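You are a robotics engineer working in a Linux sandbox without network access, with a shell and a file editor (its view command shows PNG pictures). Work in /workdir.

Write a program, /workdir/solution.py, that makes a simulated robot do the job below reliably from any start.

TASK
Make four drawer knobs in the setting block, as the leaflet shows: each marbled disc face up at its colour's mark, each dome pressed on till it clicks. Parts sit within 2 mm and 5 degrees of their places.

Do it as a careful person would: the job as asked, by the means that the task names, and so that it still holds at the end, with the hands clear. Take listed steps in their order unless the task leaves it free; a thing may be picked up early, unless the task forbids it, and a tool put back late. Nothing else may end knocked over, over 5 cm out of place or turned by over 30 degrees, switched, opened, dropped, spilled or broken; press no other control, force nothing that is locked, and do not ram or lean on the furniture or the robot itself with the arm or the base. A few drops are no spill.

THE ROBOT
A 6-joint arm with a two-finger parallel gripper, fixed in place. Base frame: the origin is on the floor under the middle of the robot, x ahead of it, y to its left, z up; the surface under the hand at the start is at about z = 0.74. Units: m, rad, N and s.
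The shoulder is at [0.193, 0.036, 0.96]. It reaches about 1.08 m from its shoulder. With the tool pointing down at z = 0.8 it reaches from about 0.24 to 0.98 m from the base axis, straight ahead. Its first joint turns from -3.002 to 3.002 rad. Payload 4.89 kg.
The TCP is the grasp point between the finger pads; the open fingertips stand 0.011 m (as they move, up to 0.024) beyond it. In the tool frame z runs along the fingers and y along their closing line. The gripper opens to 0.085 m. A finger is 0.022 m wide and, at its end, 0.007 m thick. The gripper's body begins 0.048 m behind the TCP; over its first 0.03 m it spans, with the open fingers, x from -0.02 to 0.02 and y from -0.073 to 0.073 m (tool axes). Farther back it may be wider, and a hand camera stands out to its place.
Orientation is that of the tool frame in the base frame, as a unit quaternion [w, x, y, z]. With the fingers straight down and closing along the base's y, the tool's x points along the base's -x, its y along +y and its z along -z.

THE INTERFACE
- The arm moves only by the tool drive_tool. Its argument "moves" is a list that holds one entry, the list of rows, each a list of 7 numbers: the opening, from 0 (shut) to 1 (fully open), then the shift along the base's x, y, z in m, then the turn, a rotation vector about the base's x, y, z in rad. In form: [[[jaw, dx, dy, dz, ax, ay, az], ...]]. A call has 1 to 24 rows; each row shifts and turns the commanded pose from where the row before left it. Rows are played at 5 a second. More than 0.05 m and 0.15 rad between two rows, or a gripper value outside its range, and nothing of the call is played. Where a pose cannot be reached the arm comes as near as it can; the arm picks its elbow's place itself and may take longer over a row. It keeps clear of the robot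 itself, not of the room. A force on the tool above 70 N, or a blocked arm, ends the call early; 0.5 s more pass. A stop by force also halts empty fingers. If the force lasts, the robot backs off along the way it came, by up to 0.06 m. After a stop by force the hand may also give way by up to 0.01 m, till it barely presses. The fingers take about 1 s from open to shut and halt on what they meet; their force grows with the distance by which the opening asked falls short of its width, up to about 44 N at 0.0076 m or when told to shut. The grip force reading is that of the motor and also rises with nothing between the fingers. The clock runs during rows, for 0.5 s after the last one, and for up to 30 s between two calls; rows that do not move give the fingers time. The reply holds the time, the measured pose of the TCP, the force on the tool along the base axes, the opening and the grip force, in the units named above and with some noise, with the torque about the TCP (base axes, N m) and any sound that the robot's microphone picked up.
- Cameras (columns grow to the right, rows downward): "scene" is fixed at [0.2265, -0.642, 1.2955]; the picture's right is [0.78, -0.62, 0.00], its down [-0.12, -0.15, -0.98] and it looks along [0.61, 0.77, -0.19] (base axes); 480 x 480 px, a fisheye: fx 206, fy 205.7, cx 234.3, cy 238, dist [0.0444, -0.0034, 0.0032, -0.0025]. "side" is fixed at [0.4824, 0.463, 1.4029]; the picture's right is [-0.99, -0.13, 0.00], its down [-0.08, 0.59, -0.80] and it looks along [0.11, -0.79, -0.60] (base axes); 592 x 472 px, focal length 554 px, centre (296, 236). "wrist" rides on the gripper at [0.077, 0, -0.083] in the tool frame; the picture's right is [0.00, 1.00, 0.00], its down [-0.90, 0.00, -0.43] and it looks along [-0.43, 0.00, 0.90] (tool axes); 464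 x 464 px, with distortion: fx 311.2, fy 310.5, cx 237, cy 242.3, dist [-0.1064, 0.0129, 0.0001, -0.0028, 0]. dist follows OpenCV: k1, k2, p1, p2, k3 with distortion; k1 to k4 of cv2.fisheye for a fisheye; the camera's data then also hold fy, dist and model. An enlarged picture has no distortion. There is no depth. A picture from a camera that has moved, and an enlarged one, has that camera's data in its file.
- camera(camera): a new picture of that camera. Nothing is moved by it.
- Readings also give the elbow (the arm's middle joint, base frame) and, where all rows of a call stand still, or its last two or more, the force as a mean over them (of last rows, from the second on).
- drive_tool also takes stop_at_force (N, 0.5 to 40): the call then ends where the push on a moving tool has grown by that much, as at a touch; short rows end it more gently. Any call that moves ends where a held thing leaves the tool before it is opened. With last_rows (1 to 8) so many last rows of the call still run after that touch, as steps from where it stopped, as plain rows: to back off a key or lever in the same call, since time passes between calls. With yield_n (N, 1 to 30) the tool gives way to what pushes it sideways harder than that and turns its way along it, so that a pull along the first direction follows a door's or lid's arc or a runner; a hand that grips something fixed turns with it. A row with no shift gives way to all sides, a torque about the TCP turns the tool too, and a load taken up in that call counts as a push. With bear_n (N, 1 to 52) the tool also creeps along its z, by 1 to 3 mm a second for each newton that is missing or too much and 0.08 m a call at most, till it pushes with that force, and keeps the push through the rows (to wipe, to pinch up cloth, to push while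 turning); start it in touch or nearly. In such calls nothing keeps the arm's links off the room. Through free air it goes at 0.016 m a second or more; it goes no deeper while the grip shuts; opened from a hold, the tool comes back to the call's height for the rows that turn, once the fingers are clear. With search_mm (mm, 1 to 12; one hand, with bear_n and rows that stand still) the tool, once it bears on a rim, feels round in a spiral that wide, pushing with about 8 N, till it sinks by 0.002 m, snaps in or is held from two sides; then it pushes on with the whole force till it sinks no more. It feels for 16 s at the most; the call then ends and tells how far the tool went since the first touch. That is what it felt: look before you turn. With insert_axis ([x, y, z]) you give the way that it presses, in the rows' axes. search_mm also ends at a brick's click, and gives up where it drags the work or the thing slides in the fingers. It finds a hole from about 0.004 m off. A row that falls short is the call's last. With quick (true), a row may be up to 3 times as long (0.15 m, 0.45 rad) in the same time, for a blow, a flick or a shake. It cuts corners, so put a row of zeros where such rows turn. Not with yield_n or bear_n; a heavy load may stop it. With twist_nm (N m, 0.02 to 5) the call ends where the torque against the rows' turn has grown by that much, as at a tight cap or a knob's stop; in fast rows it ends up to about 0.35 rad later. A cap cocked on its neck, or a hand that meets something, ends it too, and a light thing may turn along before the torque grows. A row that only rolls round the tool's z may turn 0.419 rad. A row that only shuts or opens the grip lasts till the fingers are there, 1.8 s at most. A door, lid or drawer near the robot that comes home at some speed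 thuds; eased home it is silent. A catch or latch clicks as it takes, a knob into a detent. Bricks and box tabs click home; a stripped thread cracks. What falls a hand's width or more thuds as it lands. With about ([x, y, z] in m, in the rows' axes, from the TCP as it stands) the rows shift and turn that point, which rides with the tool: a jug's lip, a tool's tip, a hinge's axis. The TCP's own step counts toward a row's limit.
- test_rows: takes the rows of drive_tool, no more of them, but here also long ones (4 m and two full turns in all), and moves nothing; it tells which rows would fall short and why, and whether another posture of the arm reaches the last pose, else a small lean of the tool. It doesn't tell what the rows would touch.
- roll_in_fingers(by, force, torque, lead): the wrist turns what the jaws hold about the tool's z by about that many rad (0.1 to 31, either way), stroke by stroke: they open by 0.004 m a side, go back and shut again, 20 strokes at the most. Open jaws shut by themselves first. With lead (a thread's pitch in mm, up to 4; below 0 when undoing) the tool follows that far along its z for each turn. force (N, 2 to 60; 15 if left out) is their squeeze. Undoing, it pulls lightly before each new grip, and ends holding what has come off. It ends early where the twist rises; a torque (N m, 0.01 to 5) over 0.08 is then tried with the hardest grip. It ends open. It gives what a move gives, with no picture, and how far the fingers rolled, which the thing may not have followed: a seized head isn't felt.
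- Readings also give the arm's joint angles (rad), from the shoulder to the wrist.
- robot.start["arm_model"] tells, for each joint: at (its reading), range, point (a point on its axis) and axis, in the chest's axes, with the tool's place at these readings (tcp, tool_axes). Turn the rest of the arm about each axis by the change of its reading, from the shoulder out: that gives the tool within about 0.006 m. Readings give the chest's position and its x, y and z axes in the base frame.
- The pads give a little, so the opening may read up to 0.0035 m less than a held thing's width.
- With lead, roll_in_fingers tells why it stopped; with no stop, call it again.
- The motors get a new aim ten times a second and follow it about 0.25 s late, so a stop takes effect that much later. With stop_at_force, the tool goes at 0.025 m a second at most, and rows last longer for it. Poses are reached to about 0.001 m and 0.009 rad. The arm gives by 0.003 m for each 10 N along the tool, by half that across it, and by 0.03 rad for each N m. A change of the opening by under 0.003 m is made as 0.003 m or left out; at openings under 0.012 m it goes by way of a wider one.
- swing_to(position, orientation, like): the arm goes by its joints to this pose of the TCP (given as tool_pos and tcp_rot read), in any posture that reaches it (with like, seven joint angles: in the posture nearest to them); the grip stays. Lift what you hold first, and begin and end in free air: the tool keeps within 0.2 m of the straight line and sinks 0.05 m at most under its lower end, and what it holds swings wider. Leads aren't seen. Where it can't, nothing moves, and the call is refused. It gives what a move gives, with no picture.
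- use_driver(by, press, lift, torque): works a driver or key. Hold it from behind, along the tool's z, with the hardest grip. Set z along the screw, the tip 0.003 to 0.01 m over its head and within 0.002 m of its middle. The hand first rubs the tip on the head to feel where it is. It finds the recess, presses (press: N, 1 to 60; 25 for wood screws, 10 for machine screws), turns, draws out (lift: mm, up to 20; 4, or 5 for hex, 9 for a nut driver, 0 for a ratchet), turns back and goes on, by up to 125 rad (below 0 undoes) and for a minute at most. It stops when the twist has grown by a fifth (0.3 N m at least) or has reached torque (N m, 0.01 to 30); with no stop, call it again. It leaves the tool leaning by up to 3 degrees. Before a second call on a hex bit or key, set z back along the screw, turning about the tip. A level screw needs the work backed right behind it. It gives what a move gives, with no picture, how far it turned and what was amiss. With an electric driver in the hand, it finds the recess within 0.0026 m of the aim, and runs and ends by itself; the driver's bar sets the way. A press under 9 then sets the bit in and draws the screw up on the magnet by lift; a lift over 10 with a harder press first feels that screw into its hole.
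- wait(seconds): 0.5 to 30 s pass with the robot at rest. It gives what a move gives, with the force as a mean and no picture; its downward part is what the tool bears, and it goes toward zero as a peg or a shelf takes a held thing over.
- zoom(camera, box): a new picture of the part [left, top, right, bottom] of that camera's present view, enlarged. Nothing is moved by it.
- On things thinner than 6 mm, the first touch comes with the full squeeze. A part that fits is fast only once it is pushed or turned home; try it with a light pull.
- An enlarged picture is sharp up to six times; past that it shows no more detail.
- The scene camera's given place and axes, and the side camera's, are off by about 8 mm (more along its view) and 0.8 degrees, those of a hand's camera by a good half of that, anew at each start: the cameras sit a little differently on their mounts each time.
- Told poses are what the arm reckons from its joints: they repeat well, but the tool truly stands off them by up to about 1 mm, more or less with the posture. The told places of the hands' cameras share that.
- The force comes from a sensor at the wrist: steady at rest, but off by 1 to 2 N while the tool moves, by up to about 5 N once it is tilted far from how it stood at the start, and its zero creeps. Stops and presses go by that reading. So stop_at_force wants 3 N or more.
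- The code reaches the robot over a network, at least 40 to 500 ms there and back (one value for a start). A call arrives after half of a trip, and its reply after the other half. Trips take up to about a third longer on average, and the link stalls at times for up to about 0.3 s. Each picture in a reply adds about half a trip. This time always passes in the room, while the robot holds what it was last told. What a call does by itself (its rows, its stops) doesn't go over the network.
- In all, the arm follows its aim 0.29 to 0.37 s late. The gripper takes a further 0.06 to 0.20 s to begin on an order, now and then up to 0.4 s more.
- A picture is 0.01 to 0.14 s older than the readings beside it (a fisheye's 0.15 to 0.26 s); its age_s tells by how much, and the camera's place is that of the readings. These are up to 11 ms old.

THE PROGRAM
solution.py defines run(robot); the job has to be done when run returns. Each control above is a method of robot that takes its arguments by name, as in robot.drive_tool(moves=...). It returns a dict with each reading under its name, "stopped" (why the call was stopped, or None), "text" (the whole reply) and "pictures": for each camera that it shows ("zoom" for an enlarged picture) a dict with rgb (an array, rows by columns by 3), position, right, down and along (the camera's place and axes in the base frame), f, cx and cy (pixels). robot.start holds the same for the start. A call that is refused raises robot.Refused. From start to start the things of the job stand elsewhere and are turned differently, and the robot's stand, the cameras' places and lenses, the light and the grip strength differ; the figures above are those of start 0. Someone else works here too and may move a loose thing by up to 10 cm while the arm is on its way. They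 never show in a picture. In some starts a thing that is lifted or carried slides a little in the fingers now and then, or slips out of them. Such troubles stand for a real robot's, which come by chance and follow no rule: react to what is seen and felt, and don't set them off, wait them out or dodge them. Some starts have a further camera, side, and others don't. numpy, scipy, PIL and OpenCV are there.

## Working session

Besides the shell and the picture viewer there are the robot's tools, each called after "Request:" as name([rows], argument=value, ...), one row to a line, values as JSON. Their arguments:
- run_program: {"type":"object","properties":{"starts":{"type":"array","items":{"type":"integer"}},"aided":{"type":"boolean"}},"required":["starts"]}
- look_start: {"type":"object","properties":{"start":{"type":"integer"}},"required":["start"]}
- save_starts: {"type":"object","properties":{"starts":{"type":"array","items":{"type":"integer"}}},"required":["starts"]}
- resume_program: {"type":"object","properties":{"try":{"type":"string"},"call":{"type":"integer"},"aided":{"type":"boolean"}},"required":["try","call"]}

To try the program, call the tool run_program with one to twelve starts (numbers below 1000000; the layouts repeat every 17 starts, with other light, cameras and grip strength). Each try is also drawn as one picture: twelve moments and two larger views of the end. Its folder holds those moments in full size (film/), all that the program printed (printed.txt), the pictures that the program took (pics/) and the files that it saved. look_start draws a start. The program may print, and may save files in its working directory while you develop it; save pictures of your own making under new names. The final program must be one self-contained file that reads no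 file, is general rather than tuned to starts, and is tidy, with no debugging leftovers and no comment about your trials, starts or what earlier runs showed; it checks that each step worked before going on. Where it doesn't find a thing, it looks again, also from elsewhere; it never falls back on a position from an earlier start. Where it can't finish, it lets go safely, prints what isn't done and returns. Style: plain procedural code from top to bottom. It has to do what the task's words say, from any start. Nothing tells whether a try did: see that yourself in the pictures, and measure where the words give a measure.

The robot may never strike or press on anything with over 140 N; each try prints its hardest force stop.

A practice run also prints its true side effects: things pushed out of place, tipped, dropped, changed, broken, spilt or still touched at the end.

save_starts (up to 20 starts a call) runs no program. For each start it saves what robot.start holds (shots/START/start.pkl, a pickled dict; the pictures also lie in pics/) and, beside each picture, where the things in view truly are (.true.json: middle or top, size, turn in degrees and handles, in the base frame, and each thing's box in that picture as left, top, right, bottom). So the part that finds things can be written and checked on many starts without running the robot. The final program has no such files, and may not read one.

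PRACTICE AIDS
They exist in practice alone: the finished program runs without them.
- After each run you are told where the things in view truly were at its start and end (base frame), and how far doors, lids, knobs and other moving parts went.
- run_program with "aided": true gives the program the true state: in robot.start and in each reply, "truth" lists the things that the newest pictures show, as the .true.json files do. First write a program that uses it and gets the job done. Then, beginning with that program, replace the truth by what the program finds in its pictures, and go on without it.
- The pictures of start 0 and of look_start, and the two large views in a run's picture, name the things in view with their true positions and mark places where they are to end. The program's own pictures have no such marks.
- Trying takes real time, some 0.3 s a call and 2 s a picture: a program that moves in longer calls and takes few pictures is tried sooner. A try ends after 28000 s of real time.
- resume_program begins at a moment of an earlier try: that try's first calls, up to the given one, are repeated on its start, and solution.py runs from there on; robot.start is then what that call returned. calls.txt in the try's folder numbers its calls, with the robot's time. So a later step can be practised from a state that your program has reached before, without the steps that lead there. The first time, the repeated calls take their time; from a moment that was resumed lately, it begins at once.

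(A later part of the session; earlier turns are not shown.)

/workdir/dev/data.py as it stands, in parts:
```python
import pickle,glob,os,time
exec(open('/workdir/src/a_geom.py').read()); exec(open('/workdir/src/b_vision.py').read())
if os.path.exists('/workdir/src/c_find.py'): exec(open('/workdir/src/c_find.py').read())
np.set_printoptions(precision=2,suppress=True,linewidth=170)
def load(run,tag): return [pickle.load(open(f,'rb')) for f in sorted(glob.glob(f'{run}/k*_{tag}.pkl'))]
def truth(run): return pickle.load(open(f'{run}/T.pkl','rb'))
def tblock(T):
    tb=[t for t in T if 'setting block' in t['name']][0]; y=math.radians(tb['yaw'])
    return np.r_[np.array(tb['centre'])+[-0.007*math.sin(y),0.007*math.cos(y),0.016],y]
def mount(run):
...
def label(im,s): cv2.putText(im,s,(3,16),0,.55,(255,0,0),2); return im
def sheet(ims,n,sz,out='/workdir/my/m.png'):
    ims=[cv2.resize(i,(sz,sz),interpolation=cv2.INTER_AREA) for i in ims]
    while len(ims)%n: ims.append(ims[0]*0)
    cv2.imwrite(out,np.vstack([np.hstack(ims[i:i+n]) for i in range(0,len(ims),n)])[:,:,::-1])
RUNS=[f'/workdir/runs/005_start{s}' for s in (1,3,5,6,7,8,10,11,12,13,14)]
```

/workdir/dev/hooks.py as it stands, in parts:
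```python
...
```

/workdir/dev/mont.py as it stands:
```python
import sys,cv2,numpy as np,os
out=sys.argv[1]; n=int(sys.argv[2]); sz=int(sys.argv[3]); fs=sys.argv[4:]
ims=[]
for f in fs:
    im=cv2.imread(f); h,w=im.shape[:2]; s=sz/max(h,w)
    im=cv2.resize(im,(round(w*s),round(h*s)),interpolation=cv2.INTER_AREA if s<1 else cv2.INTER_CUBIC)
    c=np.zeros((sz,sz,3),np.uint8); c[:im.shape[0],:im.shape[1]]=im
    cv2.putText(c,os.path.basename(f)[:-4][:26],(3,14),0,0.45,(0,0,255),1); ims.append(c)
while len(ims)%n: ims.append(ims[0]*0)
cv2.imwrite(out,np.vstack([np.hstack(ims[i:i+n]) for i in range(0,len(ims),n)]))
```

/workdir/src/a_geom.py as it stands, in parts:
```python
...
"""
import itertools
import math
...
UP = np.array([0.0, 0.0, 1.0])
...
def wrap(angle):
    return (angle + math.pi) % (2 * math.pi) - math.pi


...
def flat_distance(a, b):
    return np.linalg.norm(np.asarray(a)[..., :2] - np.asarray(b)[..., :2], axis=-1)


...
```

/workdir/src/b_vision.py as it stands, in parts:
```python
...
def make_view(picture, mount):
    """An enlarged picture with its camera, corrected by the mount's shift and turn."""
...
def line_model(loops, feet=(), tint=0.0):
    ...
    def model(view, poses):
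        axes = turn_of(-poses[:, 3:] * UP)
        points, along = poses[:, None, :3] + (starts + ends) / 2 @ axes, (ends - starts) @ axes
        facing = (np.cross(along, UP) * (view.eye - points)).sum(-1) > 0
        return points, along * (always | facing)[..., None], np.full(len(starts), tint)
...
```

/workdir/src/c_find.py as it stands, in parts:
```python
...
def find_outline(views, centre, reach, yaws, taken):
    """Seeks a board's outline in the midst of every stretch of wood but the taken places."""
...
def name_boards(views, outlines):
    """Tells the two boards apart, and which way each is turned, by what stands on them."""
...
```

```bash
            positions, axes, costs = map(np.concatenate, zip(*choices))
            best = travel_to_best(job, positions, axes, costs)
            if best is None:
                continue
            move_straight(job, positions[best] + 0.012 * UP, axes[best])
            if not move_straight(job, positions[best] - 0.007 * UP, pace=0.001, stop_at_force=3):
                break
            pose = np.r_[job.position + job.axes @ job.grip[:3], job.axes @ job.grip[3:]]
            job.last_seen = pose[:3]
            let_go(job)
            return pose
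    raise Setback(f'there is no place to set the {kind} down')


# ---------------------------------------------------------------- assembling

def holes_for(job, kind):
    """The holes that are ready for this kind of part."""
    under = {'disc': 'blank', 'dome': 'disc'}.get(kind)
    return [hole for hole in open_holes(job, kind) if under is None or (under, hole) in job.done]


def find_mouth(job, hole, cup):
    """The middle of a hole's mouth, or of the rim of the cup in it, as seen from here; or None."""
    blank = seated_pose(job, 'blank', hole)
    places = grid_round(blank[:3], 0.004, 0.001).reshape(-1, 3)
    view = view_of(job, blank[:3] + (0.012 if cup else 0) * UP, 0.035)
    if cup:
        pose, score = fit_part([view], 'blank', poses_from(places, UP), (0.001, 0.001, 0, 0, 0, 0))
        mouth = pose[:3] + SHAPES['blank'].half * UP
    else:
        seeds = [np.r_[place[:2], job.block[2:]] for place in places]
        pose, score = fit_level([view], line_model([circle(0 * UP, HOLE_RADIUS, 40)]), seeds,
                                (0.001, 0.001, 0, 0), (0.001, 0.0003))
        mouth = pose[:3]
    return (mouth, view) if score > 0.5 and flat_distance(mouth, blank) < 0.004 else (None, view)


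def approach_mouth(job, hole, cup, poses):
    """Goes where the camera sees a mouth past the hand, turned as in the best of the poses."""
    for _ in range(3):
        positions, axes, costs = poses()
        blank = seated_pose(job, 'blank', hole)[:3] + (SHAPES['blank'].half if cup else 0) * UP
        if travel_to_best(job, blank - axes @ (0.025, 0, 0.11), axes, costs, then=positions) is None:
            raise Setback('there is no room at the setting block')
        mouth, view = find_mouth(job, hole, cup)
        if mouth is not None:
            return mouth, view
        find_block_again(job)
    raise Setback('a blank is not in its hole' if cup else 'a hole is not free')


def lower_into(job, entry, depth):
    """Lowers the tool from a place by up to depth, giving way sideways; tells how far it got."""
    unloaded = job.force
    for _ in range(4):
        before = job.position[2]
        move_straight(job, np.r_[job.position[:2], entry[2] - depth - 0.003], pace=0.001, stop_at_force=4)
        if entry[2] - job.position[2] > depth - 0.001 or before - job.position[2] < 0.0002:
            break
        move_straight(job, job.position + np.clip(0.0002 * (job.force - unloaded), -0.0005, 0.0005) * (1, 1, 0))
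    return entry[2] - job.position[2]


def seat(job, part):
    """Lowers the held part into its hole or cup and lets it go there."""
    shape = SHAPES[part.kind]
    for _ in range(3):
        mouth, _ = approach_mouth(job, part.hole, part.kind != 'blank',
                                  lambda: seating_poses(job, part, job.grip[None]))
        look_at_grip(job)
        axis = job.axes @ job.grip[3:]
        axes = turn_of(unit(np.cross(axis, UP)) * angle_between(axis, UP)) @ job.axes
        foot = axes @ (job.grip[:3] - shape.half * job.grip[3:])
        free = (finger_points(2 * shape.radius) @ axes[2]).min() - foot[2]
        depth = min(free, {'blank': HOLE_DEPTH, 'disc': CUP_DEPTH, 'dome': 0.0038}[part.kind])
        for height in (0.02, 0.008, 0.003):
            move_straight(job, mouth - foot + height * UP, axes, pace=min(height, 0.015))
        if lower_into(job, mouth - foot, depth) > depth - 0.0015:
            job.last_seen = mouth
            let_go(job)
            return
        move_straight(job, job.position + 0.02 * UP, pace=0.004)
    raise Setback(f'the {part.kind} does not go in')


def look_into(job, hole):
    """Brings the shut, empty hand over a cup; gives the middle of its rim and the view of it."""
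    def poses():
        rim = seated_pose(job, 'blank', hole)[:3] + SHAPES['blank'].half * UP
        positions, axes = tool_poses(np.array([[0, 0, fingertip(0) + 0.015, *-UP]]), rim, UP)
        return positions, axes, pose_costs(job, positions, axes, 0.0, rim)

    mouth, view = approach_mouth(job, hole, True, poses)
    return mouth, view


def touch(job, place):
    """Feels for a top with the shut fingers; gives how much higher than the place it lies."""
    set_gap(job, 0.0)
    position = place + fingertip(0) * UP
    for height in (0.02, 0.01):
        move_straight(job, position + height * UP, pace=0.015)
    move_straight(job, position - 0.006 * UP, pace=0.001, stop_at_force=4)
    return job.position[2] - position[2]


def press_dome(job, hole):
    """Presses a dome down with the shut fingers, a little harder each time, till it clicks."""
    rim, _ = look_into(job, hole)
    top = np.r_[rim[:2], seated_pose(job, 'dome', hole)[2] + SHAPES['dome'].half]
    unloaded, clicked = job.force, False
    if -0.002 < touch(job, top) < 0.004:
        for _ in range(20):
            stopped = drive(job, [np.r_[-0.0005 * UP, 0 * UP]] * 3 + [np.zeros(6)] * 2)
            clicked = any(word in str(job.reading.get('heard')) for word in ('snap', 'click'))
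            if clicked or stopped or job.force[2] - unloaded[2] > 55:
                break
    move_straight(job, job.position + 0.04 * UP, pace=0.008)
    if not clicked:
        raise Setback('a dome did not click')


def check_disc(job, hole):
    rim, view = look_into(job, hole)
    top = np.r_[rim[:2], seated_pose(job, 'disc', hole)[2] + SHAPES['disc'].half]
    if disc_face([view], top, 0.01)[1] < 0.15:
        raise Setback('no marbled face shows in the cup')
    height = touch(job, top)
    move_straight(job, job.position + 0.02 * UP, pace=0.006)
    if abs(height) > 0.0015:
        raise Setback('the disc does not lie flat in its cup')


def places_to_seek(job, kind):
    """Where a part was last, its board, the block, and the table round these."""
    if job.last_seen is not None:
        place, job.last_seen = job.last_seen, None
        yield place
    board = job.boards[HOME[kind]]
    yield board
    if flat_distance(board, job.boards[HOME[kind]]) > 0.03:
        board = job.boards[HOME[kind]]
        yield board
    ahead = heading(bearing(job, board))
    yield from (board[:3] + 0.1 * ahead, board[:3] + 0.1 * unit(board[:3] - job.block[:3]),
                board[:3] - 0.16 * ahead, job.block, job.block[:3] - 0.2 * heading(bearing(job, job.block)))
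    for name, other in job.boards.items():
        if name != HOME[kind]:
            yield from (other, other[:3] - 0.16 * heading(bearing(job, other)))


def find_part(job, kind):
    for place in places_to_seek(job, kind):
        with contextlib.suppress(Setback):
            for rough in look_over(job, kind, on_table(job, place))[:3]:
                part = inspect(job, kind, rough)
                if part:
                    return part
                job.failures.append(rough)
    raise Setback(f'no {kind} was found')


def fit_one(job, kind):
    """Finds a loose part, turns it upright if need be, and fits it to its knob."""
    part = find_part(job, kind)
    for _ in range(5):
        try:
            seatable = pick_up(job, part)
        except Setback:
            job.failures.append(part.pose)
            job.last_seen = part.pose[:3]
            raise
        if seatable:
            seat(job, part)
            {'blank': look_into, 'disc': check_disc, 'dome': press_dome}[kind](job, part.hole)
            job.done.append((kind, part.hole))
            job.last_seen = None
            return
        part = inspect(job, kind, put_down(job))
        if not part:
            break
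    raise Setback(f'the {kind} did not come to lie upright')


def free_hand(job):
    """After a setback: lifts the hand clear and sets down what it still holds."""
    for _ in range(3):
        with contextlib.suppress(Setback):
            move_straight(job, raised(job, job.position, job.axes), pace=0.008)
            if job.held:
                put_down(job)
            return


def new_job(robot):
    """All that is known, filled in as the work goes on."""
    start = robot.start
    job = SimpleNamespace(
        robot=robot, lens=start['pictures']['wrist'], mount=np.zeros(6), opening=1.0, table=0.74,
        shoulder=np.add(start['chest position'], start['arm_model']['point'][0]),
        block=None, colours=None, leaflet=None, boards={}, loose=[], done=[], failures=[],
        held=None, grip=None, last_seen=None)
    note_reading(job, start)
    camera = make_view(job.lens, job.mount)
    job.camera_place, job.camera_axes = (camera.eye - job.position) @ job.axes, job.axes.T @ camera.axes
    return job


def run(robot):
    job = new_job(robot)
    for spread in (0.4, 0.7, 0.3, 0.9):
        try:
            seek_block(job)
            calibrate(job)
            map_work(job, spread)
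            break
        except (Setback, robot.Refused) as setback:
            print(f'Looking again: {setback}.')
    for kind in SHAPES if job.boards else ():
        setbacks = 0
        while holes_for(job, kind) and setbacks < 12:
            try:
                fit_one(job, kind)
            except (Setback, robot.Refused) as setback:
                print(f'Trying again: {setback}.')
                setbacks += 1
                free_hand(job)
    free_hand(job)
    missing = [f'{kind} of knob {hole + 1}' for kind in SHAPES for hole in open_holes(job, kind)]
    print('Not done: ' + ', '.join(missing) + '.' if missing else 'All four knobs are made.')
E
cat > dev/hooks.py <<'E'


# ================================================================ DEV HOOKS
import time as _time, pickle as _pickle, traceback as _tb
np.set_printoptions(precision=1, suppress=True, linewidth=200)
_L = open('log.txt', 'w'); _S = dict(calls=0, pics=3, job=None, truth=[], depth=0)
def _log(*a):
    print('c%d p%d' % (_S['calls'], _S['calls'] + 1), ' ' * _S['depth'], *a, file=_L, flush=True)
def _mm(v): return str(np.round(np.asarray(v, float) * 1000, 1).tolist())
def _ps(p): return 'None' if p is None else _mm(p[:3]) + (' tilt %.1f dir %.0f' % (np.degrees(angle_between(p[3:], UP)), np.degrees(math.atan2(p[4], p[3]))) if len(p) == 6 else ' yaw %.1f' % np.degrees(p[3]) if len(p) == 4 else '')
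def _tr(p, kind):
    T = [t for t in _S['truth'] if t['name'].endswith(kind)]
    if not T or p is None: return ''
    t = min(T, key=lambda t: np.linalg.norm(np.array(t['centre']) - p[:3])); return ' TRUTH err %s tilt %s' % (_mm(p[:3] - t['centre']), t['tilt'])
def _ax(job, a):
    q = polar_pose(job, job.position, a); return 'turn %.0f lean %s' % (np.degrees(q[3]), np.degrees(q[4:6]).round(0))
class _Robot:
    def __init__(s, r): s.r = r; s.start = r.start; s.Refused = r.Refused
    def __getattr__(s, n):
        def f(**k):
            r = getattr(s.r, n)(**k); _S['calls'] += 1
            if n == 'zoom': _S['truth'] = r.get('truth') or []; r['pictures']['zoom']['n'] = _S['calls'] + 1
            if n == 'test_rows' and 'short' in r['text']: _log('TEST', r['text'][:170])
            if n == 'drive_tool' and (r['stopped'] or 'heard' in r or 'stop_at_force' in k or 'reach' in r['text']):
                _log('drv', _mm(r['tool_pos']), r.get('mean force', r['contact_force']), 'gap', r['finger_gap'], (r['stopped'] or '').replace('the force on the tool changed by as much as was asked; the commanded pose now lies on the row\'s line, as far along as the tool got', 'touch')[:150], r.get('heard', ''))
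            return r
        return f
def _wrap(name, after=None, before=None):
    f = globals()[name]
    def g(*a, **k):
        if before: _log(name + '>', before(*a, **k))
        _S['depth'] += 1; t = _time.process_time()
        try: r = f(*a, **k)
        except Setback as e:
            if not hasattr(e, 'seen'): e.seen = 1; _log('SETBACK in', name, e)
            raise
        finally: _S['depth'] -= 1
        if after: _log(name, after(r, *a, **k), '%.1fs' % (_time.process_time() - t))
        return r
    globals()[name] = g
def _dump(job, tag):
    _pickle.dump({k: v for k, v in vars(job).items() if k != 'robot'}, open('job%04d_%s.pkl' % (_S['calls'], tag), 'wb')); return ''
_wrap('fit_level', lambda r, v, *a: '%s %s %.2f' % ([x.picture['n'] for x in v], _ps(r[0]), r[1]))
_wrap('fit_part', lambda r, v, kind, *a, **k: '%s %s %s %.2f' % ([x.picture['n'] for x in v], kind, _ps(r[0]), r[1]) + (_tr(r[0], kind) + ' hover %.1f' % (1000 * hover_of(_S['job'], kind, r[0])) if r[0][2] > .5 else ''))
_wrap('spot_parts', lambda r, v, kind, *a: '%s %s ' % ([x.picture['n'] for x in v], kind) + ' | '.join('%.0f,%.0f,%.0f t%.0f %.2f' % (*p[:3] * 1000, np.degrees(angle_between(p[3:], UP)), s) for p, s in r[:7]))
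_wrap('disc_face', lambda r, *a: str({k: round(float(v), 2) for k, v in r[0].items()}) + ' marb %.2f' % r[1])
_wrap('calibrate', lambda r, job: _mm(job.mount) + _ps(job.block) + str(job.colours))
_wrap('map_work', lambda r, job, *a: str({k: _ps(v) for k, v in job.boards.items()}) + _ps(job.leaflet))
_wrap('seek_block'); _wrap('look_over', None, lambda job, kind, c: kind + _mm(c)); _wrap('find_block_again', lambda r, job: _ps(job.block))
_wrap('inspect', lambda r, *a: r and (_ps(r.pose), r.hole))
_wrap('reach_for', lambda r, job, part: '%s %s grip %s seatable %s' % (_mm(r[0]), _ax(job, r[1]), _ps(job.grip), r[2]), lambda job, part: _dump(job, 'reach') + repr(part.pose.round(5).tolist()))
_wrap('pick_up', lambda r, job, part: 'gap %s' % job.reading['finger_gap'])
_wrap('look_at_grip', lambda r, job, *a: '%s %s' % (r, _ax(job, job.axes)) + _tr(np.r_[job.position + job.axes @ job.grip[:3]], job.held) + ' est tilt %.1f' % np.degrees(angle_between(job.axes @ job.grip[3:], UP)))
_wrap('put_down', lambda r, job: _ps(r) + _ax(job, job.axes), lambda job: _dump(job, 'put'))
_wrap('is_bare', lambda r, job, s: '%s %s' % (r, _mm(s)))
_wrap('lower_into', lambda r, job, e, d: 'got %.1f of %.1f off %s' % (r * 1000, d * 1000, _mm((job.position - e)[:2])), lambda job, e, d: 'off ' + _mm(job.position - e))
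_wrap('touch', lambda r, *a: '%.1f' % (r * 1000))
for _n in ('seat', 'press_dome', 'check_disc', 'travel', 'views_round', 'free_hand'): _wrap(_n)
_wrap('fit_one', lambda r, job, kind: 'DONE %s t=%s' % (job.done[-1], job.reading['time']), lambda job, kind: kind + _dump(job, 'fit'))
_new_job = new_job
def new_job(robot):
    _S['job'] = _new_job(robot); return _S['job']
_run = run
def run(robot):
    try: _run(_Robot(robot))
    except Exception:
        _log(_tb.format_exc()); raise
E
cat > dev/build.sh <<'E'
#!/bin/bash
cd /workdir
cat src/[a-z]_*.py > solution.py
[ "$1" = dev ] && cat dev/hooks.py >> solution.py
python -m py_compile solution.py && wc -l solution.py
E
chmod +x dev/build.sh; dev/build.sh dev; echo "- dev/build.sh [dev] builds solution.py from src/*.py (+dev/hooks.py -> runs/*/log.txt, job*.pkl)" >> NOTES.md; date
```

```text
1479 solution.py
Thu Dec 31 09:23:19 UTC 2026
```

Request:
run_program(starts=[0], aided=true)

```text
start 0: the program crashed; ended at 183 s after 135 calls; force stops 0; side effects: none; picture: runs/007_start0/film.png
truly, at the start (base frame, m): knob setting block middle [0.604, -0.298, 0.756], turned -99.0 degrees; brass knob blank middle [0.887, -0.057, 0.766], turned -135.0 degrees; teal marbled disc middle [0.746, -0.089, 0.76], turned -135.0 degrees; brass knob blank middle [0.842, -0.101, 0.766], turned -135.0 degrees; purple marbled disc middle [0.829, -0.008, 0.76], turned -85.0 degrees; brass knob blank middle [0.798, -0.145, 0.766], turned -135.0 degrees; pink marbled disc middle [0.705, -0.13, 0.76], turned -35.0 degrees; brass knob blank middle [0.753, -0.189, 0.766], turned -135.0 degrees; gold marbled disc middle [0.787, -0.049, 0.76], turned 15.0 degrees; clear dome middle [0.442, -0.401, 0.757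], turned 78.0 degrees; clear dome middle [0.315, -0.518, 0.757], turned 114.0 degrees; clear dome middle [0.467, -0.501, 0.757], turned -88.0 degrees; clear dome middle [0.401, -0.547, 0.763], turned 24.0 degrees; dome board middle [0.404, -0.488, 0.749], turned -126.0 degrees; clean stir stick middle [0.314, -0.753, 0.839], turned 126.0 degrees; stick pot middle [0.294, -0.767, 0.804], turned -45.0 degrees
truly, at the end (base frame, m): knob setting block middle [0.604, -0.298, 0.756], turned -99.0 degrees; brass knob blank middle [0.887, -0.057, 0.766], turned -135.0 degrees; teal marbled disc middle [0.746, -0.089, 0.76], turned -135.0 degrees; brass knob blank middle [0.842, -0.101, 0.766], turned -135.0 degrees; purple marbled disc middle [0.829, -0.008, 0.76], turned -85.0 degrees; brass knob blank middle [0.798, -0.145, 0.766], turned -135.0 degrees; pink marbled disc middle [0.705, -0.13, 0.76], turned -35.0 degrees; brass knob blank middle [0.753, -0.189, 0.766], turned -135.0 degrees; gold marbled disc middle [0.787, -0.049, 0.76], turned 15.0 degrees; clear dome middle [0.442, -0.401, 0.757], turned 78.0 degrees; clear dome middle [0.315, -0.518, 0.757], turned 114.0 degrees; clear dome middle [0.467, -0.501, 0.757], turned -88.0 degrees; clear dome middle [0.401, -0.547, 0.763], turned 24.0 degrees; dome board middle [0.404, -0.488, 0.749], turned -126.0 degrees
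Looking again: a board was not found.
Looking again: a board was not found.
Looking again: a board was not found.
Looking again: a board was not found.
Traceback (most recent call last):
  File "solution.py", line 1477, in run
    try: _run(_Robot(robot))
         ~~~~^^^^^^^^^^^^^^^
  File "solution.py", line 1410, in run
    free_hand(job)
    ~~~~~~~~~^^^^^
  File "solution.py", line 1445, in g
    try: r = f(*a, **k)
             ~^^^^^^^^^
  File "solution.py", line 1370, in free_hand
    with contextlib.suppress(Setback):
         ^^^^^^^^^^
NameError: name 'contextlib' is not defined. Did you forget to import 'contextlib'?
```

```bash
cd /workdir && sed -i 's/^import itertools/import contextlib\nimport itertools/' src/a_geom.py; head -24 runs/007_start0/log.txt; ls runs/007_start0/pics/*zoom.png | head -12; python dev/mont.py my/m.png 4 400 $(ls runs/007_start0/pics/*zoom.png | head -12); wc -l src/*
```

```text
c3 p4   fit_level [4] [610.1, -296.8, 772.0] yaw -99.2 0.66 0.3s
c6 p7   fit_level [7] [603.5, -297.0, 772.0] yaw -98.3 0.83 0.3s
c18 p19   fit_level [10] [612.0, -296.9, 765.4] yaw -98.4 0.97 0.3s
c18 p19   fit_level [13] [614.1, -297.9, 765.0] yaw -98.6 0.97 0.2s
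c18 p19   fit_level [16] [617.1, -299.6, 766.5] yaw -98.5 0.97 0.2s
c18 p19   fit_level [19] [614.3, -300.6, 765.2] yaw -98.4 0.98 0.2s
c18 p19   disc_face {'gold': 0.0, 'teal': 1.0, 'purple': 0.0, 'pink': 0.0} marb 0.06 0.0s
c18 p19   disc_face {'gold': 0.0, 'teal': 0.0, 'purple': 1.0, 'pink': 0.0} marb 0.10 0.0s
c18 p19   disc_face {'gold': 0.0, 'teal': 0.0, 'purple': 0.0, 'pink': 1.0} marb 0.07 0.0s
c18 p19   disc_face {'gold': 1.0, 'teal': 0.0, 'purple': 0.0, 'pink': 0.0} marb 0.07 0.0s
c18 p19  calibrate [-1.3, -0.6, -6.7, -10.3, -5.2, 4.6][611.8, -299.6, 772.0] yaw -98.8('teal', 'purple', 'pink', 'gold') 1.4s
c36 p37   fit_level [22, 25, 28] [770.0, -376.0, 740.0] yaw -124.3 0.66 1.2s
c36 p37   fit_level [31, 34, 37, 22, 25, 28] [783.7, -555.7, 740.0] yaw 144.2 0.27 1.3s
c36 p37   SETBACK in map_work a board was not found
c39 p40   fit_level [40] [612.9, -300.2, 772.0] yaw -98.8 0.93 0.2s
c51 p52   fit_level [43] [612.1, -299.7, 772.1] yaw -98.8 0.97 0.3s
c51 p52   fit_level [46] [611.9, -299.6, 772.1] yaw -98.8 0.98 0.3s
c51 p52   fit_level [49] [611.9, -299.5, 772.0] yaw -98.7 0.97 0.3s
c51 p52   fit_level [52] [611.7, -299.3, 772.1] yaw -98.8 0.98 0.3s
c51 p52   disc_face {'gold': 0.0, 'teal': 1.0, 'purple': 0.0, 'pink': 0.0} marb 0.06 0.0s
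c51 p52   disc_face {'gold': 0.0, 'teal': 0.0, 'purple': 1.0, 'pink': 0.0} marb 0.13 0.0s
c51 p52   disc_face {'gold': 0.0, 'teal': 0.0, 'purple': 0.0, 'pink': 1.0} marb 0.06 0.0s
c51 p52   disc_face {'gold': 1.0, 'teal': 0.0, 'purple': 0.0, 'pink': 0.0} marb 0.07 0.0s
c51 p52  calibrate [-0.6, -0.5, -6.6, -10.0, -7.1, 6.8][612.0, -299.3, 772.0] yaw -99.0('teal', 'purple', 'pink', 'gold') 1.6s
runs/007_start0/pics/003_zoom.png
runs/007_start0/pics/007_zoom.png
runs/007_start0/pics/011_zoom.png
runs/007_start0/pics/014_zoom.png
runs/007_start0/pics/018_zoom.png
runs/007_start0/pics/021_zoom.png
runs/007_start0/pics/025_zoom.png
runs/007_start0/pics/029_zoom.png
runs/007_start0/pics/032_zoom.png
runs/007_start0/pics/036_zoom.png
runs/007_start0/pics/039_zoom.png
runs/007_start0/pics/043_zoom.png
  127 src/a_geom.py
  289 src/b_vision.py
  145 src/c_find.py
  141 src/d_room.py
  174 src/e_arm.py
  149 src/f_survey.py
  388 src/g_task.py
 1413 total
```

View /workdir/my/m.png

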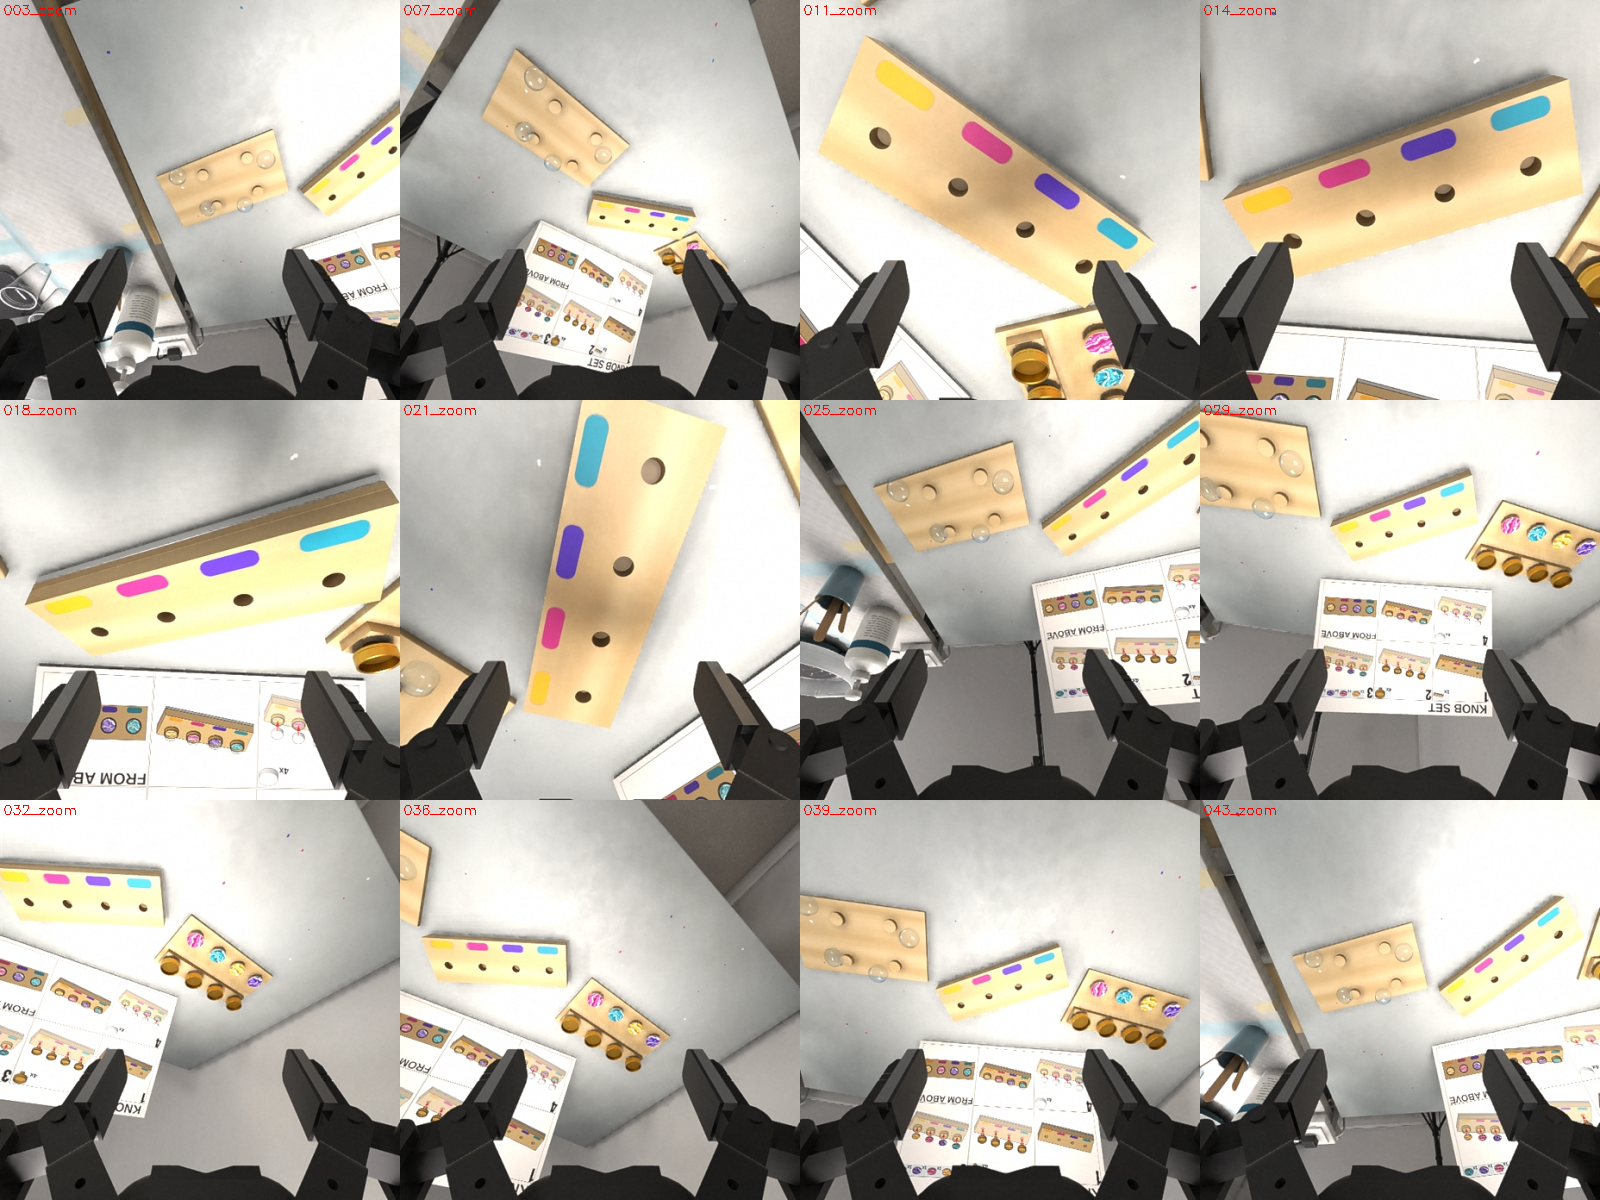

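```bash
cd /workdir && python - <<'E'
s=open('src/b_vision.py').read()
s=s.replace("(ends - starts) @ axes\n        facing = (np.cross(along, UP)","(starts - ends) @ axes\n        facing = (np.cross(UP, along)")
open('src/b_vision.py','w').write(s)
s=open('dev/hooks.py').read()
s=s.replace("r['pictures']['zoom']['n'] = _S['calls'] + 1","r['pictures']['zoom']['n'] = _S['pics']; _S['pics'] += 1").replace("pics=3","pics=0").replace("'c%d p%d' % (_S['calls'], _S['calls'] + 1)","'c%d' % _S['calls']")
s=s.replace("_wrap('calibrate', lambda r, job: _mm","_wrap('calibrate', lambda r, job: _dump(job, 'cal') + _mm")
open('dev/hooks.py','w').write(s)
s=open('dev/data.py').read()
s=s.replace("""exec(open('/workdir/src/a_geom.py').read()); exec(open('/workdir/src/b_vision.py').read())
if os.path.exists('/workdir/src/c_find.py'): exec(open('/workdir/src/c_find.py').read())""","""import json,sys
for _f in sorted(glob.glob('/workdir/src/[a-z]_*.py')): exec(compile(open(_f).read(),_f,'exec'))""")
s+='''
def rdir(run): return run if '/' in run else '/workdir/runs/'+run
def getjob(run,call=99999):
    fs=[f for f in sorted(glob.glob(rdir(run)+'/job*.pkl')) if int(os.path.basename(f)[3:7])<=call]
    return SimpleNamespace(**pickle.load(open(fs[-1],'rb')))
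def zview(run,n,mt=None):
    f=sorted(glob.glob(rdir(run)+'/pics/*_zoom.png'),key=lambda f:int(os.path.basename(f).split('_')[0]))[n]
    p={k:np.array(v) if isinstance(v,list) else v for k,v in json.load(open(f[:-3]+'json')).items()}; p['rgb']=cv2.imread(f)[:,:,::-1].copy(); p['n']=n
    return make_view(p,getjob(run).mount if mt is None else mt)
'''
open('dev/data.py','w').write(s)
E
cat > dev/show.py <<'E'
exec(open('/workdir/dev/data.py').read())
# show.py ncol size run n n n [run n n]
ims=[]
for a in sys.argv[3:]:
    if '_' in a: r=a
    else: ims.append(label(zview(r,int(a),np.zeros(6)).rgb,r.split('start')[-1]+':'+a))
sheet(ims,int(sys.argv[1]),int(sys.argv[2]))
E
cat > /tmp/a.py <<'E'
exec(open('/workdir/dev/data.py').read())
def go(V,b):
    o=[];c=np.r_[b[:2],.74]
    for _ in range(3):
        x,s=find_outline(V,c,.5,np.arange(0,math.pi,.12),[c,*o]); print('%.2f'%s,end=' ')
        if len(o)<2: o.append(x)
    return name_boards(V,o)
r='007_start0'; print(go([zview(r,n,np.array([-1.3,-.6,-6.7,-10.3,-5.2,4.6])/1000) for n in range(6,12)],[.612,-.3]))
for r in RUNS:
    T=truth(r); B=go([make_view(k['pic'],mount(r)) for k in load(r,'survey')[1:]],tblock(T))
    for name,tn in (('rack','blanks board'),('domes','dome board')):
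        t=[t for t in T if t['name']==tn][0]; print(name,'%.0f %.0f'%(flat_distance(B[name],t['centre'])*1000,np.degrees(wrap(B[name][3]-math.radians(t['yaw'])))),end=' ')
    print()
E
python /tmp/a.py; dev/build.sh dev
```

```text
0.66 0.57 0.28 {'domes': array([ 0.41, -0.49,  0.74,  4.08]), 'rack': array([ 0.79, -0.1 ,  0.74,  3.92])}
0.63 0.51 0.44 rack 0 0 domes 2 0 
0.56 0.56 0.39 rack 2 0 domes 1 0 
0.62 0.50 0.31 rack 1 0 domes 1 -0 
0.74 0.46 0.30 rack 2 -2 domes 1 -1 
0.74 0.51 0.45 rack 3 -0 domes 4 0 
0.74 0.48 0.44 rack 2 -0 domes 2 0 
0.59 0.61 0.36 rack 2 -0 domes 0 -1 
0.64 0.52 0.36 rack 2 0 domes 3 1 
0.64 0.48 0.36 rack 5 -0 domes 2 0 
0.64 0.51 0.37 rack 3 -0 domes 2 1 
0.73 0.48 0.33 rack 1 0 domes 1 -0 
1480 solution.py
```

Request:
run_program(starts=[0], aided=true)

```text
start 0: the program ran to its end; ended at 3091 s after 1817 calls; force stops 0; side effects: none; picture: runs/008_start0/film.png
truly, at the start (base frame, m): knob setting block middle [0.604, -0.298, 0.756], turned -99.0 degrees; brass knob blank middle [0.887, -0.057, 0.766], turned -135.0 degrees; teal marbled disc middle [0.746, -0.089, 0.76], turned -135.0 degrees; brass knob blank middle [0.842, -0.101, 0.766], turned -135.0 degrees; purple marbled disc middle [0.829, -0.008, 0.76], turned -85.0 degrees; brass knob blank middle [0.798, -0.145, 0.766], turned -135.0 degrees; pink marbled disc middle [0.705, -0.13, 0.76], turned -35.0 degrees; brass knob blank middle [0.753, -0.189, 0.766], turned -135.0 degrees; gold marbled disc middle [0.787, -0.049, 0.76], turned 15.0 degrees; clear dome middle [0.442, -0.401, 0.757], turned 78.0 degrees; clear dome middle [0.315, -0.518, 0.757], turned 114.0 degrees; clear dome middle [0.467, -0.501, 0.757], turned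 -88.0 degrees; clear dome middle [0.401, -0.547, 0.763], turned 24.0 degrees; dome board middle [0.404, -0.488, 0.749], turned -126.0 degrees; clean stir stick middle [0.314, -0.753, 0.839], turned 126.0 degrees; stick pot middle [0.294, -0.767, 0.804], turned -45.0 degrees
truly, at the end (base frame, m): knob setting block middle [0.603, -0.3, 0.756], turned -99.0 degrees; brass knob blank middle [0.607, -0.332, 0.775], turned -163.0 degrees; teal marbled disc middle [0.734, -0.086, 0.766], turned 160.0 degrees; brass knob blank middle [0.616, -0.27, 0.775], turned -156.0 degrees; purple marbled disc middle [0.616, -0.27, 0.784], turned -109.0 degrees; brass knob blank middle [0.625, -0.209, 0.775], turned -145.0 degrees; pink marbled disc middle [0.606, -0.333, 0.784], turned -50.0 degrees; brass knob blank middle [0.597, -0.393, 0.775], turned -153.0 degrees; gold marbled disc middle [0.597, -0.394, 0.784], turned -20.0 degrees; clear dome middle [0.442, -0.401, 0.757], turned 78.0 degrees; clear dome middle [0.632, 0.02, 0.748], turned -175.0 degrees; clear dome middle [0.829, -0.239, 0.748], turned 141.0 degrees; clear dome middle [0.607, -0.332, 0.795], turned 133.0 degrees; blanks board middle [0.789, -0.108, 0.75], turned -133.0 degrees
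Trying again: the disc was not gripped as planned.
Trying again: the part slipped in the fingers.
Trying again: there is no room to take a disc.
Trying again: there is no room to take a disc.
Trying again: there is no room to take a disc.
Trying again: there is no room to take a disc.
Trying again: there is no room to take a disc.
Trying again: there is no room to take a disc.
Trying again: there is no room to take a disc.
Trying again: there is no room to take a disc.
Trying again: there is no room to take a disc.
Trying again: there is no room to take a disc.
Trying again: a dome did not click.
Trying again: the dome does not go in.
Trying again: the dome does not go in.
Trying again: the dome does not go in.
Trying again: the dome does not go in.
Trying again: the dome does not go in.
Trying again: the part slipped in the fingers.
Trying again: the dome does not go in.
Trying again: the dome does not go in.
Trying again: the dome does not go in.
Trying again: the dome does not go in.
Trying again: the dome does not go in.
Not done: disc of knob 1, disc of knob 2, dome of knob 1, dome of knob 2, dome of knob 3, dome of knob 4.
```

```bash
cd /workdir; sed -n '12,45p' runs/008_start0/log.txt | cut -c1-220; echo ...; awk '/fit_one> disc/{f=1} f' runs/008_start0/log.txt | grep -v "fit_level\|look_over\|reach_for>" | head -75 | cut -c1-200
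```

```text
c36   fit_level [6, 7, 8] [770.3, -376.0, 740.0] yaw -124.2 0.66 1.5s
c36   fit_level [9, 10, 11, 6, 7, 8] [405.7, -488.9, 740.0] yaw 53.8 0.65 1.6s
c36   fit_level [9, 10, 11, 6, 7, 8] [795.8, -95.9, 740.0] yaw 44.5 0.57 0.8s
c36  map_work {'domes': '[405.7, -488.9, 740.0] yaw 233.8', 'rack': '[795.8, -95.9, 740.0] yaw 224.5'}[770.3, -376.0, 740.0] yaw -124.2 4.2s
c36  fit_one> blank
c36   look_over> blank[795.8, -95.9, 740.0]
c42    fit_level [12, 13] [794.0, -96.6, 740.0] yaw 224.4 0.85 0.3s
c42    fit_level [12, 13] [793.5, -96.1, 740.0] yaw 224.5 0.78 0.1s
c42    spot_parts [12, 13] blank 798,-146,766 t9 0.91 | 844,-101,765 t4 0.91 | 887,-58,766 t3 0.89 | 754,-192,767 t25 0.83 | 791,-44,747 t40 0.51 1.0s
c42    spot_parts [12, 13] disc 746,-89,762 t7 0.88 | 705,-130,761 t2 0.86 | 829,-8,761 t3 0.82 | 890,-58,766 t17 0.78 | 753,-189,782 t11 0.75 | 797,-147,780 t13 0.75 | 849,-104,760 t33 0.73 1.1s
c48    fit_part [14, 15] blank [798.2, -145.6, 765.2] tilt 0.4 dir -154 0.91 TRUTH err [0.2, -0.6, -0.8] tilt 0 hover -12.6 1.4s
c48   inspect ('[798.2, -145.6, 765.2] tilt 0.0 dir 0', 0) 1.4s
c48    reach_for> [0.79818, -0.14558, 0.76517, 0.0, 0.0, 1.0]
c50    reach_for [798.2, -145.6, 795.8] turn -9 lean [-0.  0.] grip [0.0, 0.0, 30.6] tilt 180.0 dir 0 seatable True 1.1s
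c51    fit_part [16] blank [797.6, -145.5, 765.2] tilt 0.0 dir 0 0.98 TRUTH err [-0.4, -0.5, -0.8] tilt 0 hover -12.6 0.4s
c54    drv [797.2, -145.4, 813.4] [-0.1, 0.02, 0.19] gap 0.0472  
c55    drv [797.2, -145.3, 796.0] [-0.15, -0.04, 0.37] gap 0.0472  
c58   pick_up gap 0.0387 1.5s
c61    fit_level [17] [625.9, -207.5, 772.0] yaw -98.7 0.96 0.1s
c62     fit_part [18] blank [-1.6, -0.1, 32.4] tilt 177.5 dir 180 0.96 0.4s
c62    look_at_grip True turn -9 lean [-0.  0.] TRUTH err [1.1, -0.9, -1.3] tilt 0 est tilt 2.6 0.4s
c65    lower_into> off [-0.5, -0.3, 3.2]
c66     drv [623.9, -206.4, 805.3] [-0.2, -0.02, 3.28] gap 0.0387  
c66    lower_into got 15.8 of 14.5 off [0.5, -0.5] 0.0s
c72   fit_part [19] blank [626.2, -207.8, 774.2] tilt 0.0 dir 0 0.97 TRUTH err [0.2, 0.2, -0.8] tilt 0 hover -14.5 0.4s
c72  fit_one DONE ('blank', 0) t=119.0 6.5s
c72  fit_one> blank
c72   look_over> blank[793.5, -96.1, 740.0]
c79    fit_level [20, 21] [793.9, -96.3, 740.0] yaw 224.5 0.87 0.3s
c79    fit_level [20, 21] [793.3, -95.9, 740.0] yaw 224.5 0.82 0.1s
c79    spot_parts [20, 21] blank 844,-100,765 t11 0.90 | 889,-57,765 t10 0.88 | 761,-192,766 t44 0.77 | 795,-44,744 t53 0.52 1.0s
c79    spot_parts [20, 21] disc 746,-89,761 t9 0.88 | 705,-130,760 t7 0.81 | 830,-8,760 t3 0.82 | 887,-57,769 t16 0.78 | 751,-188,782 t10 0.76 | 840,-102,783 t7 0.73 | 788,-49,761 t4 0.75 1.1s
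c85    fit_part [22, 23] blank [842.7, -101.4, 765.3] tilt 0.9 dir -122 0.90 TRUTH err [0.7, -0.4, -0.7] tilt 0 hover -12.6 1.2s
c85   inspect ('[842.7, -101.4, 765.3] tilt 0.0 dir 0', 1) 1.2s
...
c189  fit_one> disc
c196    spot_parts [44, 45] disc 746,-90,762 t4 0.88 | 829,-8,760 t6 0.83 | 705,-130,761 t5 0.81 | 788,-49,760 t3 0.73 | 894,-240,769 t41 0.68 | 887,-48,758 t31 0.50 | 744,-184,764 t15 0.45 1.1s
c202    fit_part [46, 47] disc [746.4, -89.8, 759.7] tilt 0.6 dir 3 0.90 TRUTH err [0.4, -0.8, -0.3] tilt 0 hover -0.4 0.6s
c202    disc_face {'gold': 0.0, 'teal': 0.84, 'purple': 0.0, 'pink': 0.0} marb 1.77 0.0s
c202   inspect ('[746.4, -89.8, 759.7] tilt 0.0 dir 0', 0) 0.7s
c204    reach_for [746.4, -89.8, 782.6] turn -13 lean [-0.  0.] grip [0.0, 0.0, 22.8] tilt 180.0 dir 0 seatable True 0.1s
c205    fit_part [48] disc [746.0, -89.6, 759.7] tilt 0.0 dir 0 0.94 TRUTH err [0.0, -0.6, -0.3] tilt 0 hover -0.3 0.3s
c208    drv [746.8, -90.0, 800.9] [0.57, -0.34, 0.4] gap 0.0413  
c209    drv [745.6, -90.5, 782.9] [0.65, -0.75, 0.76] gap 0.0413  
c212    SETBACK in pick_up the disc was not gripped as planned
c213  fit_one> disc
c220    spot_parts [49, 50] disc 821,-19,761 t1 0.84 | 864,-214,748 t48 0.81 | 840,-243,753 t47 0.79 | 702,-147,755 t27 0.65 | 782,-62,761 t6 0.66 | 629,-207,777 t10 0.65 | 730,-85,778 t20 0.50 1.1s
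c226    fit_part [51, 52] disc [820.9, -18.9, 760.2] tilt 1.0 dir 28 0.86 TRUTH err [-0.1, 0.1, 0.2] tilt 0 hover 0.1 0.7s
c226    disc_face {'gold': 0.0, 'teal': 0.0, 'purple': 0.8, 'pink': 0.0} marb 1.56 0.0s
c226   inspect ('[820.9, -18.9, 760.2] tilt 0.0 dir 0', 1) 0.7s
c228    reach_for [820.9, -18.9, 783.1] turn -9 lean [0. 0.] grip [0.0, 0.0, 22.8] tilt 180.0 dir 0 seatable True 0.1s
c229    fit_part [53] disc [821.0, -18.8, 760.2] tilt 0.0 dir 0 0.94 TRUTH err [-0.0, 0.2, 0.2] tilt 0 hover 0.2 0.3s
c232    drv [820.7, -18.9, 801.6] [0.28, -0.31, 0.11] gap 0.0413  
c233    drv [820.9, -19.0, 782.4] [0.29, -0.51, 0.38] gap 0.0413  
c236   pick_up gap 0.0328 0.4s
c239    fit_part [54] blank [616.6, -269.2, 774.2] tilt 0.0 dir 0 0.98 TRUTH err [0.6, -0.2, -0.8] tilt 0 hover -33.5 0.3s
c240     fit_part [55] disc [-2.7, 0.3, 30.6] tilt 172.6 dir 180 0.82 0.4s
c240    look_at_grip True turn -13 lean [-0. -0.] TRUTH err [2.4, -2.0, -7.3] tilt 0 est tilt 7.2 0.4s
c243    lower_into> off [0.6, -0.4, 3.2]
c244     drv [611.4, -265.0, 817.7] [1.1, 0.4, 1.1] gap 0.0328 stopped in row 12: touch 
c247     drv [611.1, -264.8, 817.8] [1.0, 0.6, 1.4] gap 0.0328 stopped in row 4: touch 
c248    lower_into got 5.2 of 7.3 off [-0.2, 0.4] 0.0s
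c252    fit_part [56] blank [616.5, -269.4, 774.2] tilt 0.0 dir 0 0.97 TRUTH err [0.5, -0.4, -0.8] tilt 0 hover -33.5 0.4s
c253     fit_part [57] disc [0.1, -0.3, 23.4] tilt 178.9 dir 180 0.83 0.5s
c253    look_at_grip True turn -14 lean [ 0. -8.] TRUTH err [-0.6, 0.2, -0.5] tilt 7 est tilt 6.6 0.5s
c256    lower_into> off [-0.0, -0.5, 3.2]
c257     drv [616.1, -269.5, 814.9] [0.9, -0.4, 0.9] gap 0.0328 stopped in row 8: touch 
c258     SETBACK in lower_into the part slipped in the fingers
c259  fit_one> disc
c266    spot_parts [58, 59] disc 706,-146,755 t50 0.77 | 627,-208,787 t10 0.75 | 596,-393,778 t20 0.72 | 613,-335,775 t29 0.71 | 612,-271,769 t12 0.63 | 795,-442,773 t38 0.57 | 589,-204,771 t23 0.50 1
c272    fit_part [60, 61] disc [702.1, -145.7, 760.0] tilt 0.3 dir 141 0.83 TRUTH err [0.1, -0.7, 0.0] tilt 0 hover 0.0 0.8s
c272    disc_face {'gold': 0.0, 'teal': 0.0, 'purple': 0.0, 'pink': 0.71} marb 1.29 0.0s
c272   inspect ('[702.1, -145.7, 760.0] tilt 0.0 dir 0', 2) 0.8s
c274    reach_for [702.1, -145.7, 782.9] turn -7 lean [-0.  0.] grip [0.0, 0.0, 22.8] tilt 180.0 dir 0 seatable True 0.1s
c275    fit_part [62] disc [701.9, -145.6, 760.0] tilt 0.0 dir 0 0.93 TRUTH err [-0.1, -0.6, 0.0] tilt 0 hover 0.0 0.3s
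c278    drv [702.0, -145.4, 801.1] [0.61, -0.39, 0.26] gap 0.0413  
c279    drv [702.1, -145.9, 783.0] [0.46, -0.43, 0.05] gap 0.0413  
c282   pick_up gap 0.0328 0.4s
c285    fit_part [63] blank [606.4, -331.5, 774.2] tilt 0.0 dir 0 0.98 TRUTH err [0.4, -0.5, -0.8] tilt 0 hover -33.5 0.4s
c286     fit_part [64] disc [0.3, -0.1, 23.5] tilt 179.9 dir 180 0.85 0.4s
c286    look_at_grip True turn -8 lean [-0. -0.] TRUTH err [0.3, 0.3, -0.3] tilt 1 est tilt 0.3 0.4s
c289    lower_into> off [0.2, -0.4, 3.5]
c290     drv [607.0, -331.8, 814.6] [1.1, -0.5, 0.4] gap 0.0328 stopped in row 9: touch 
c291    lower_into got 1.8 of 2.0 off [0.3, -0.2] 0.0s
c297    fit_part [65] blank [606.4, -331.6, 774.2] tilt 0.0 dir 0 0.97 TRUTH err [0.4, -0.6, -0.8] tilt 0 hover -33.5 0.4s
c297    disc_face {'gold': 0.0, 'teal': 0.0, 'purple': 0.0, 'pink': 0.79} marb 1.33 0.0s
c301     drv [605.8, -331.7, 809.7] [0.4, -0.4, 1.0] gap 0.0 stopped in row 14: touch 
c302    touch -0.5 0.0s
c303  fit_one DONE ('disc', 2) t=541.5 3.9s
c303  fit_one> disc
c310    spot_parts [66, 67] disc 781,-61,763 t6 0.72 | 739,-81,746 t53 0.60 | 825,-19,750 t14 0.56 | 892,-244,776 t17 0.48 | 742,-199,763 t6 0.47 | 884,-58,761 t17 0.48 1.2s
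c316    fit_part [68, 69] disc [781.6, -61.2, 759.5] tilt 1.2 dir -155 0.79 TRUTH err [0.6, -0.2, -0.5] tilt 0 hover -0.7 0.7s
c316    disc_face {'gold': 0.62, 'teal': 0.0, 'purple': 0.0, 'pink': 0.0} marb 1.81 0.0s
c316   inspect ('[781.6, -61.2, 759.5] tilt 0.0 dir 0', 3) 0.8s
c318    reach_for [781.6, -61.2, 782.3] turn -5 lean [0. 0.] grip [0.0, 0.0, 22.8] tilt 180.0 dir 0 seatable True 0.1s
c319    fit_part [70] disc [781.3, -61.3, 759.5] tilt 0.0 dir 0 0.94 TRUTH err [0.3, -0.3, -0.5] tilt 0 hover -0.5 0.3s
c322    drv [780.5, -60.6, 800.1] [1.02, -0.63, 0.05] gap 0.0408  
c323    drv [781.6, -62.3, 782.6] [0.64, -0.54, 0.19] gap 0.0408  
c326   pick_up gap 0.0333 0.4s
c329    fit_part [71] blank [597.3, -393.3, 774.2] tilt 0.0 dir 0 0.98 TRUTH err [0.3, -0.3, -0.8] tilt 0 hover -33.5 0.4s
c330     fit_part [72] disc [0.3, -0.1, 22.1] tilt 179.4 dir 180 0.87 0.4s
c330    look_at_grip True turn -13 lean [ 0. -0.] TRUTH err [-0.5, -0.2, 0.2] tilt 0 est tilt 0.5 0.4s
c333    lower_into> off [-0.4, -0.4, 2.4]
c334     drv [597.0, -393.8, 814.8] [0.9, -0.6, 0.5] gap 0.0333 stopped in row 7: touch 
c335    lower_into got 0.3 of 0.4 off [-0.5, -0.6] 0.0s
c341    fit_part [73] blank [597.2, -393.2, 774.2] tilt 0.0 dir 0 0.97 TRUTH err [0.2, -0.2, -0.8] tilt 0 hover -33.5 0.4s
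c341    disc_face {'gold': 0.59, 'teal': 0.0, 'purple': 0.0, 'pink': 0.0} marb 1.70 0.0s
c345     drv [597.2, -393.5, 809.6] [0.2, -0.8, 1.0] gap 0.0 stopped in row 14: touch 
c346    touch -0.6 0.0s
c347  fit_one DONE ('disc', 3) t=622.0 4.2s
```

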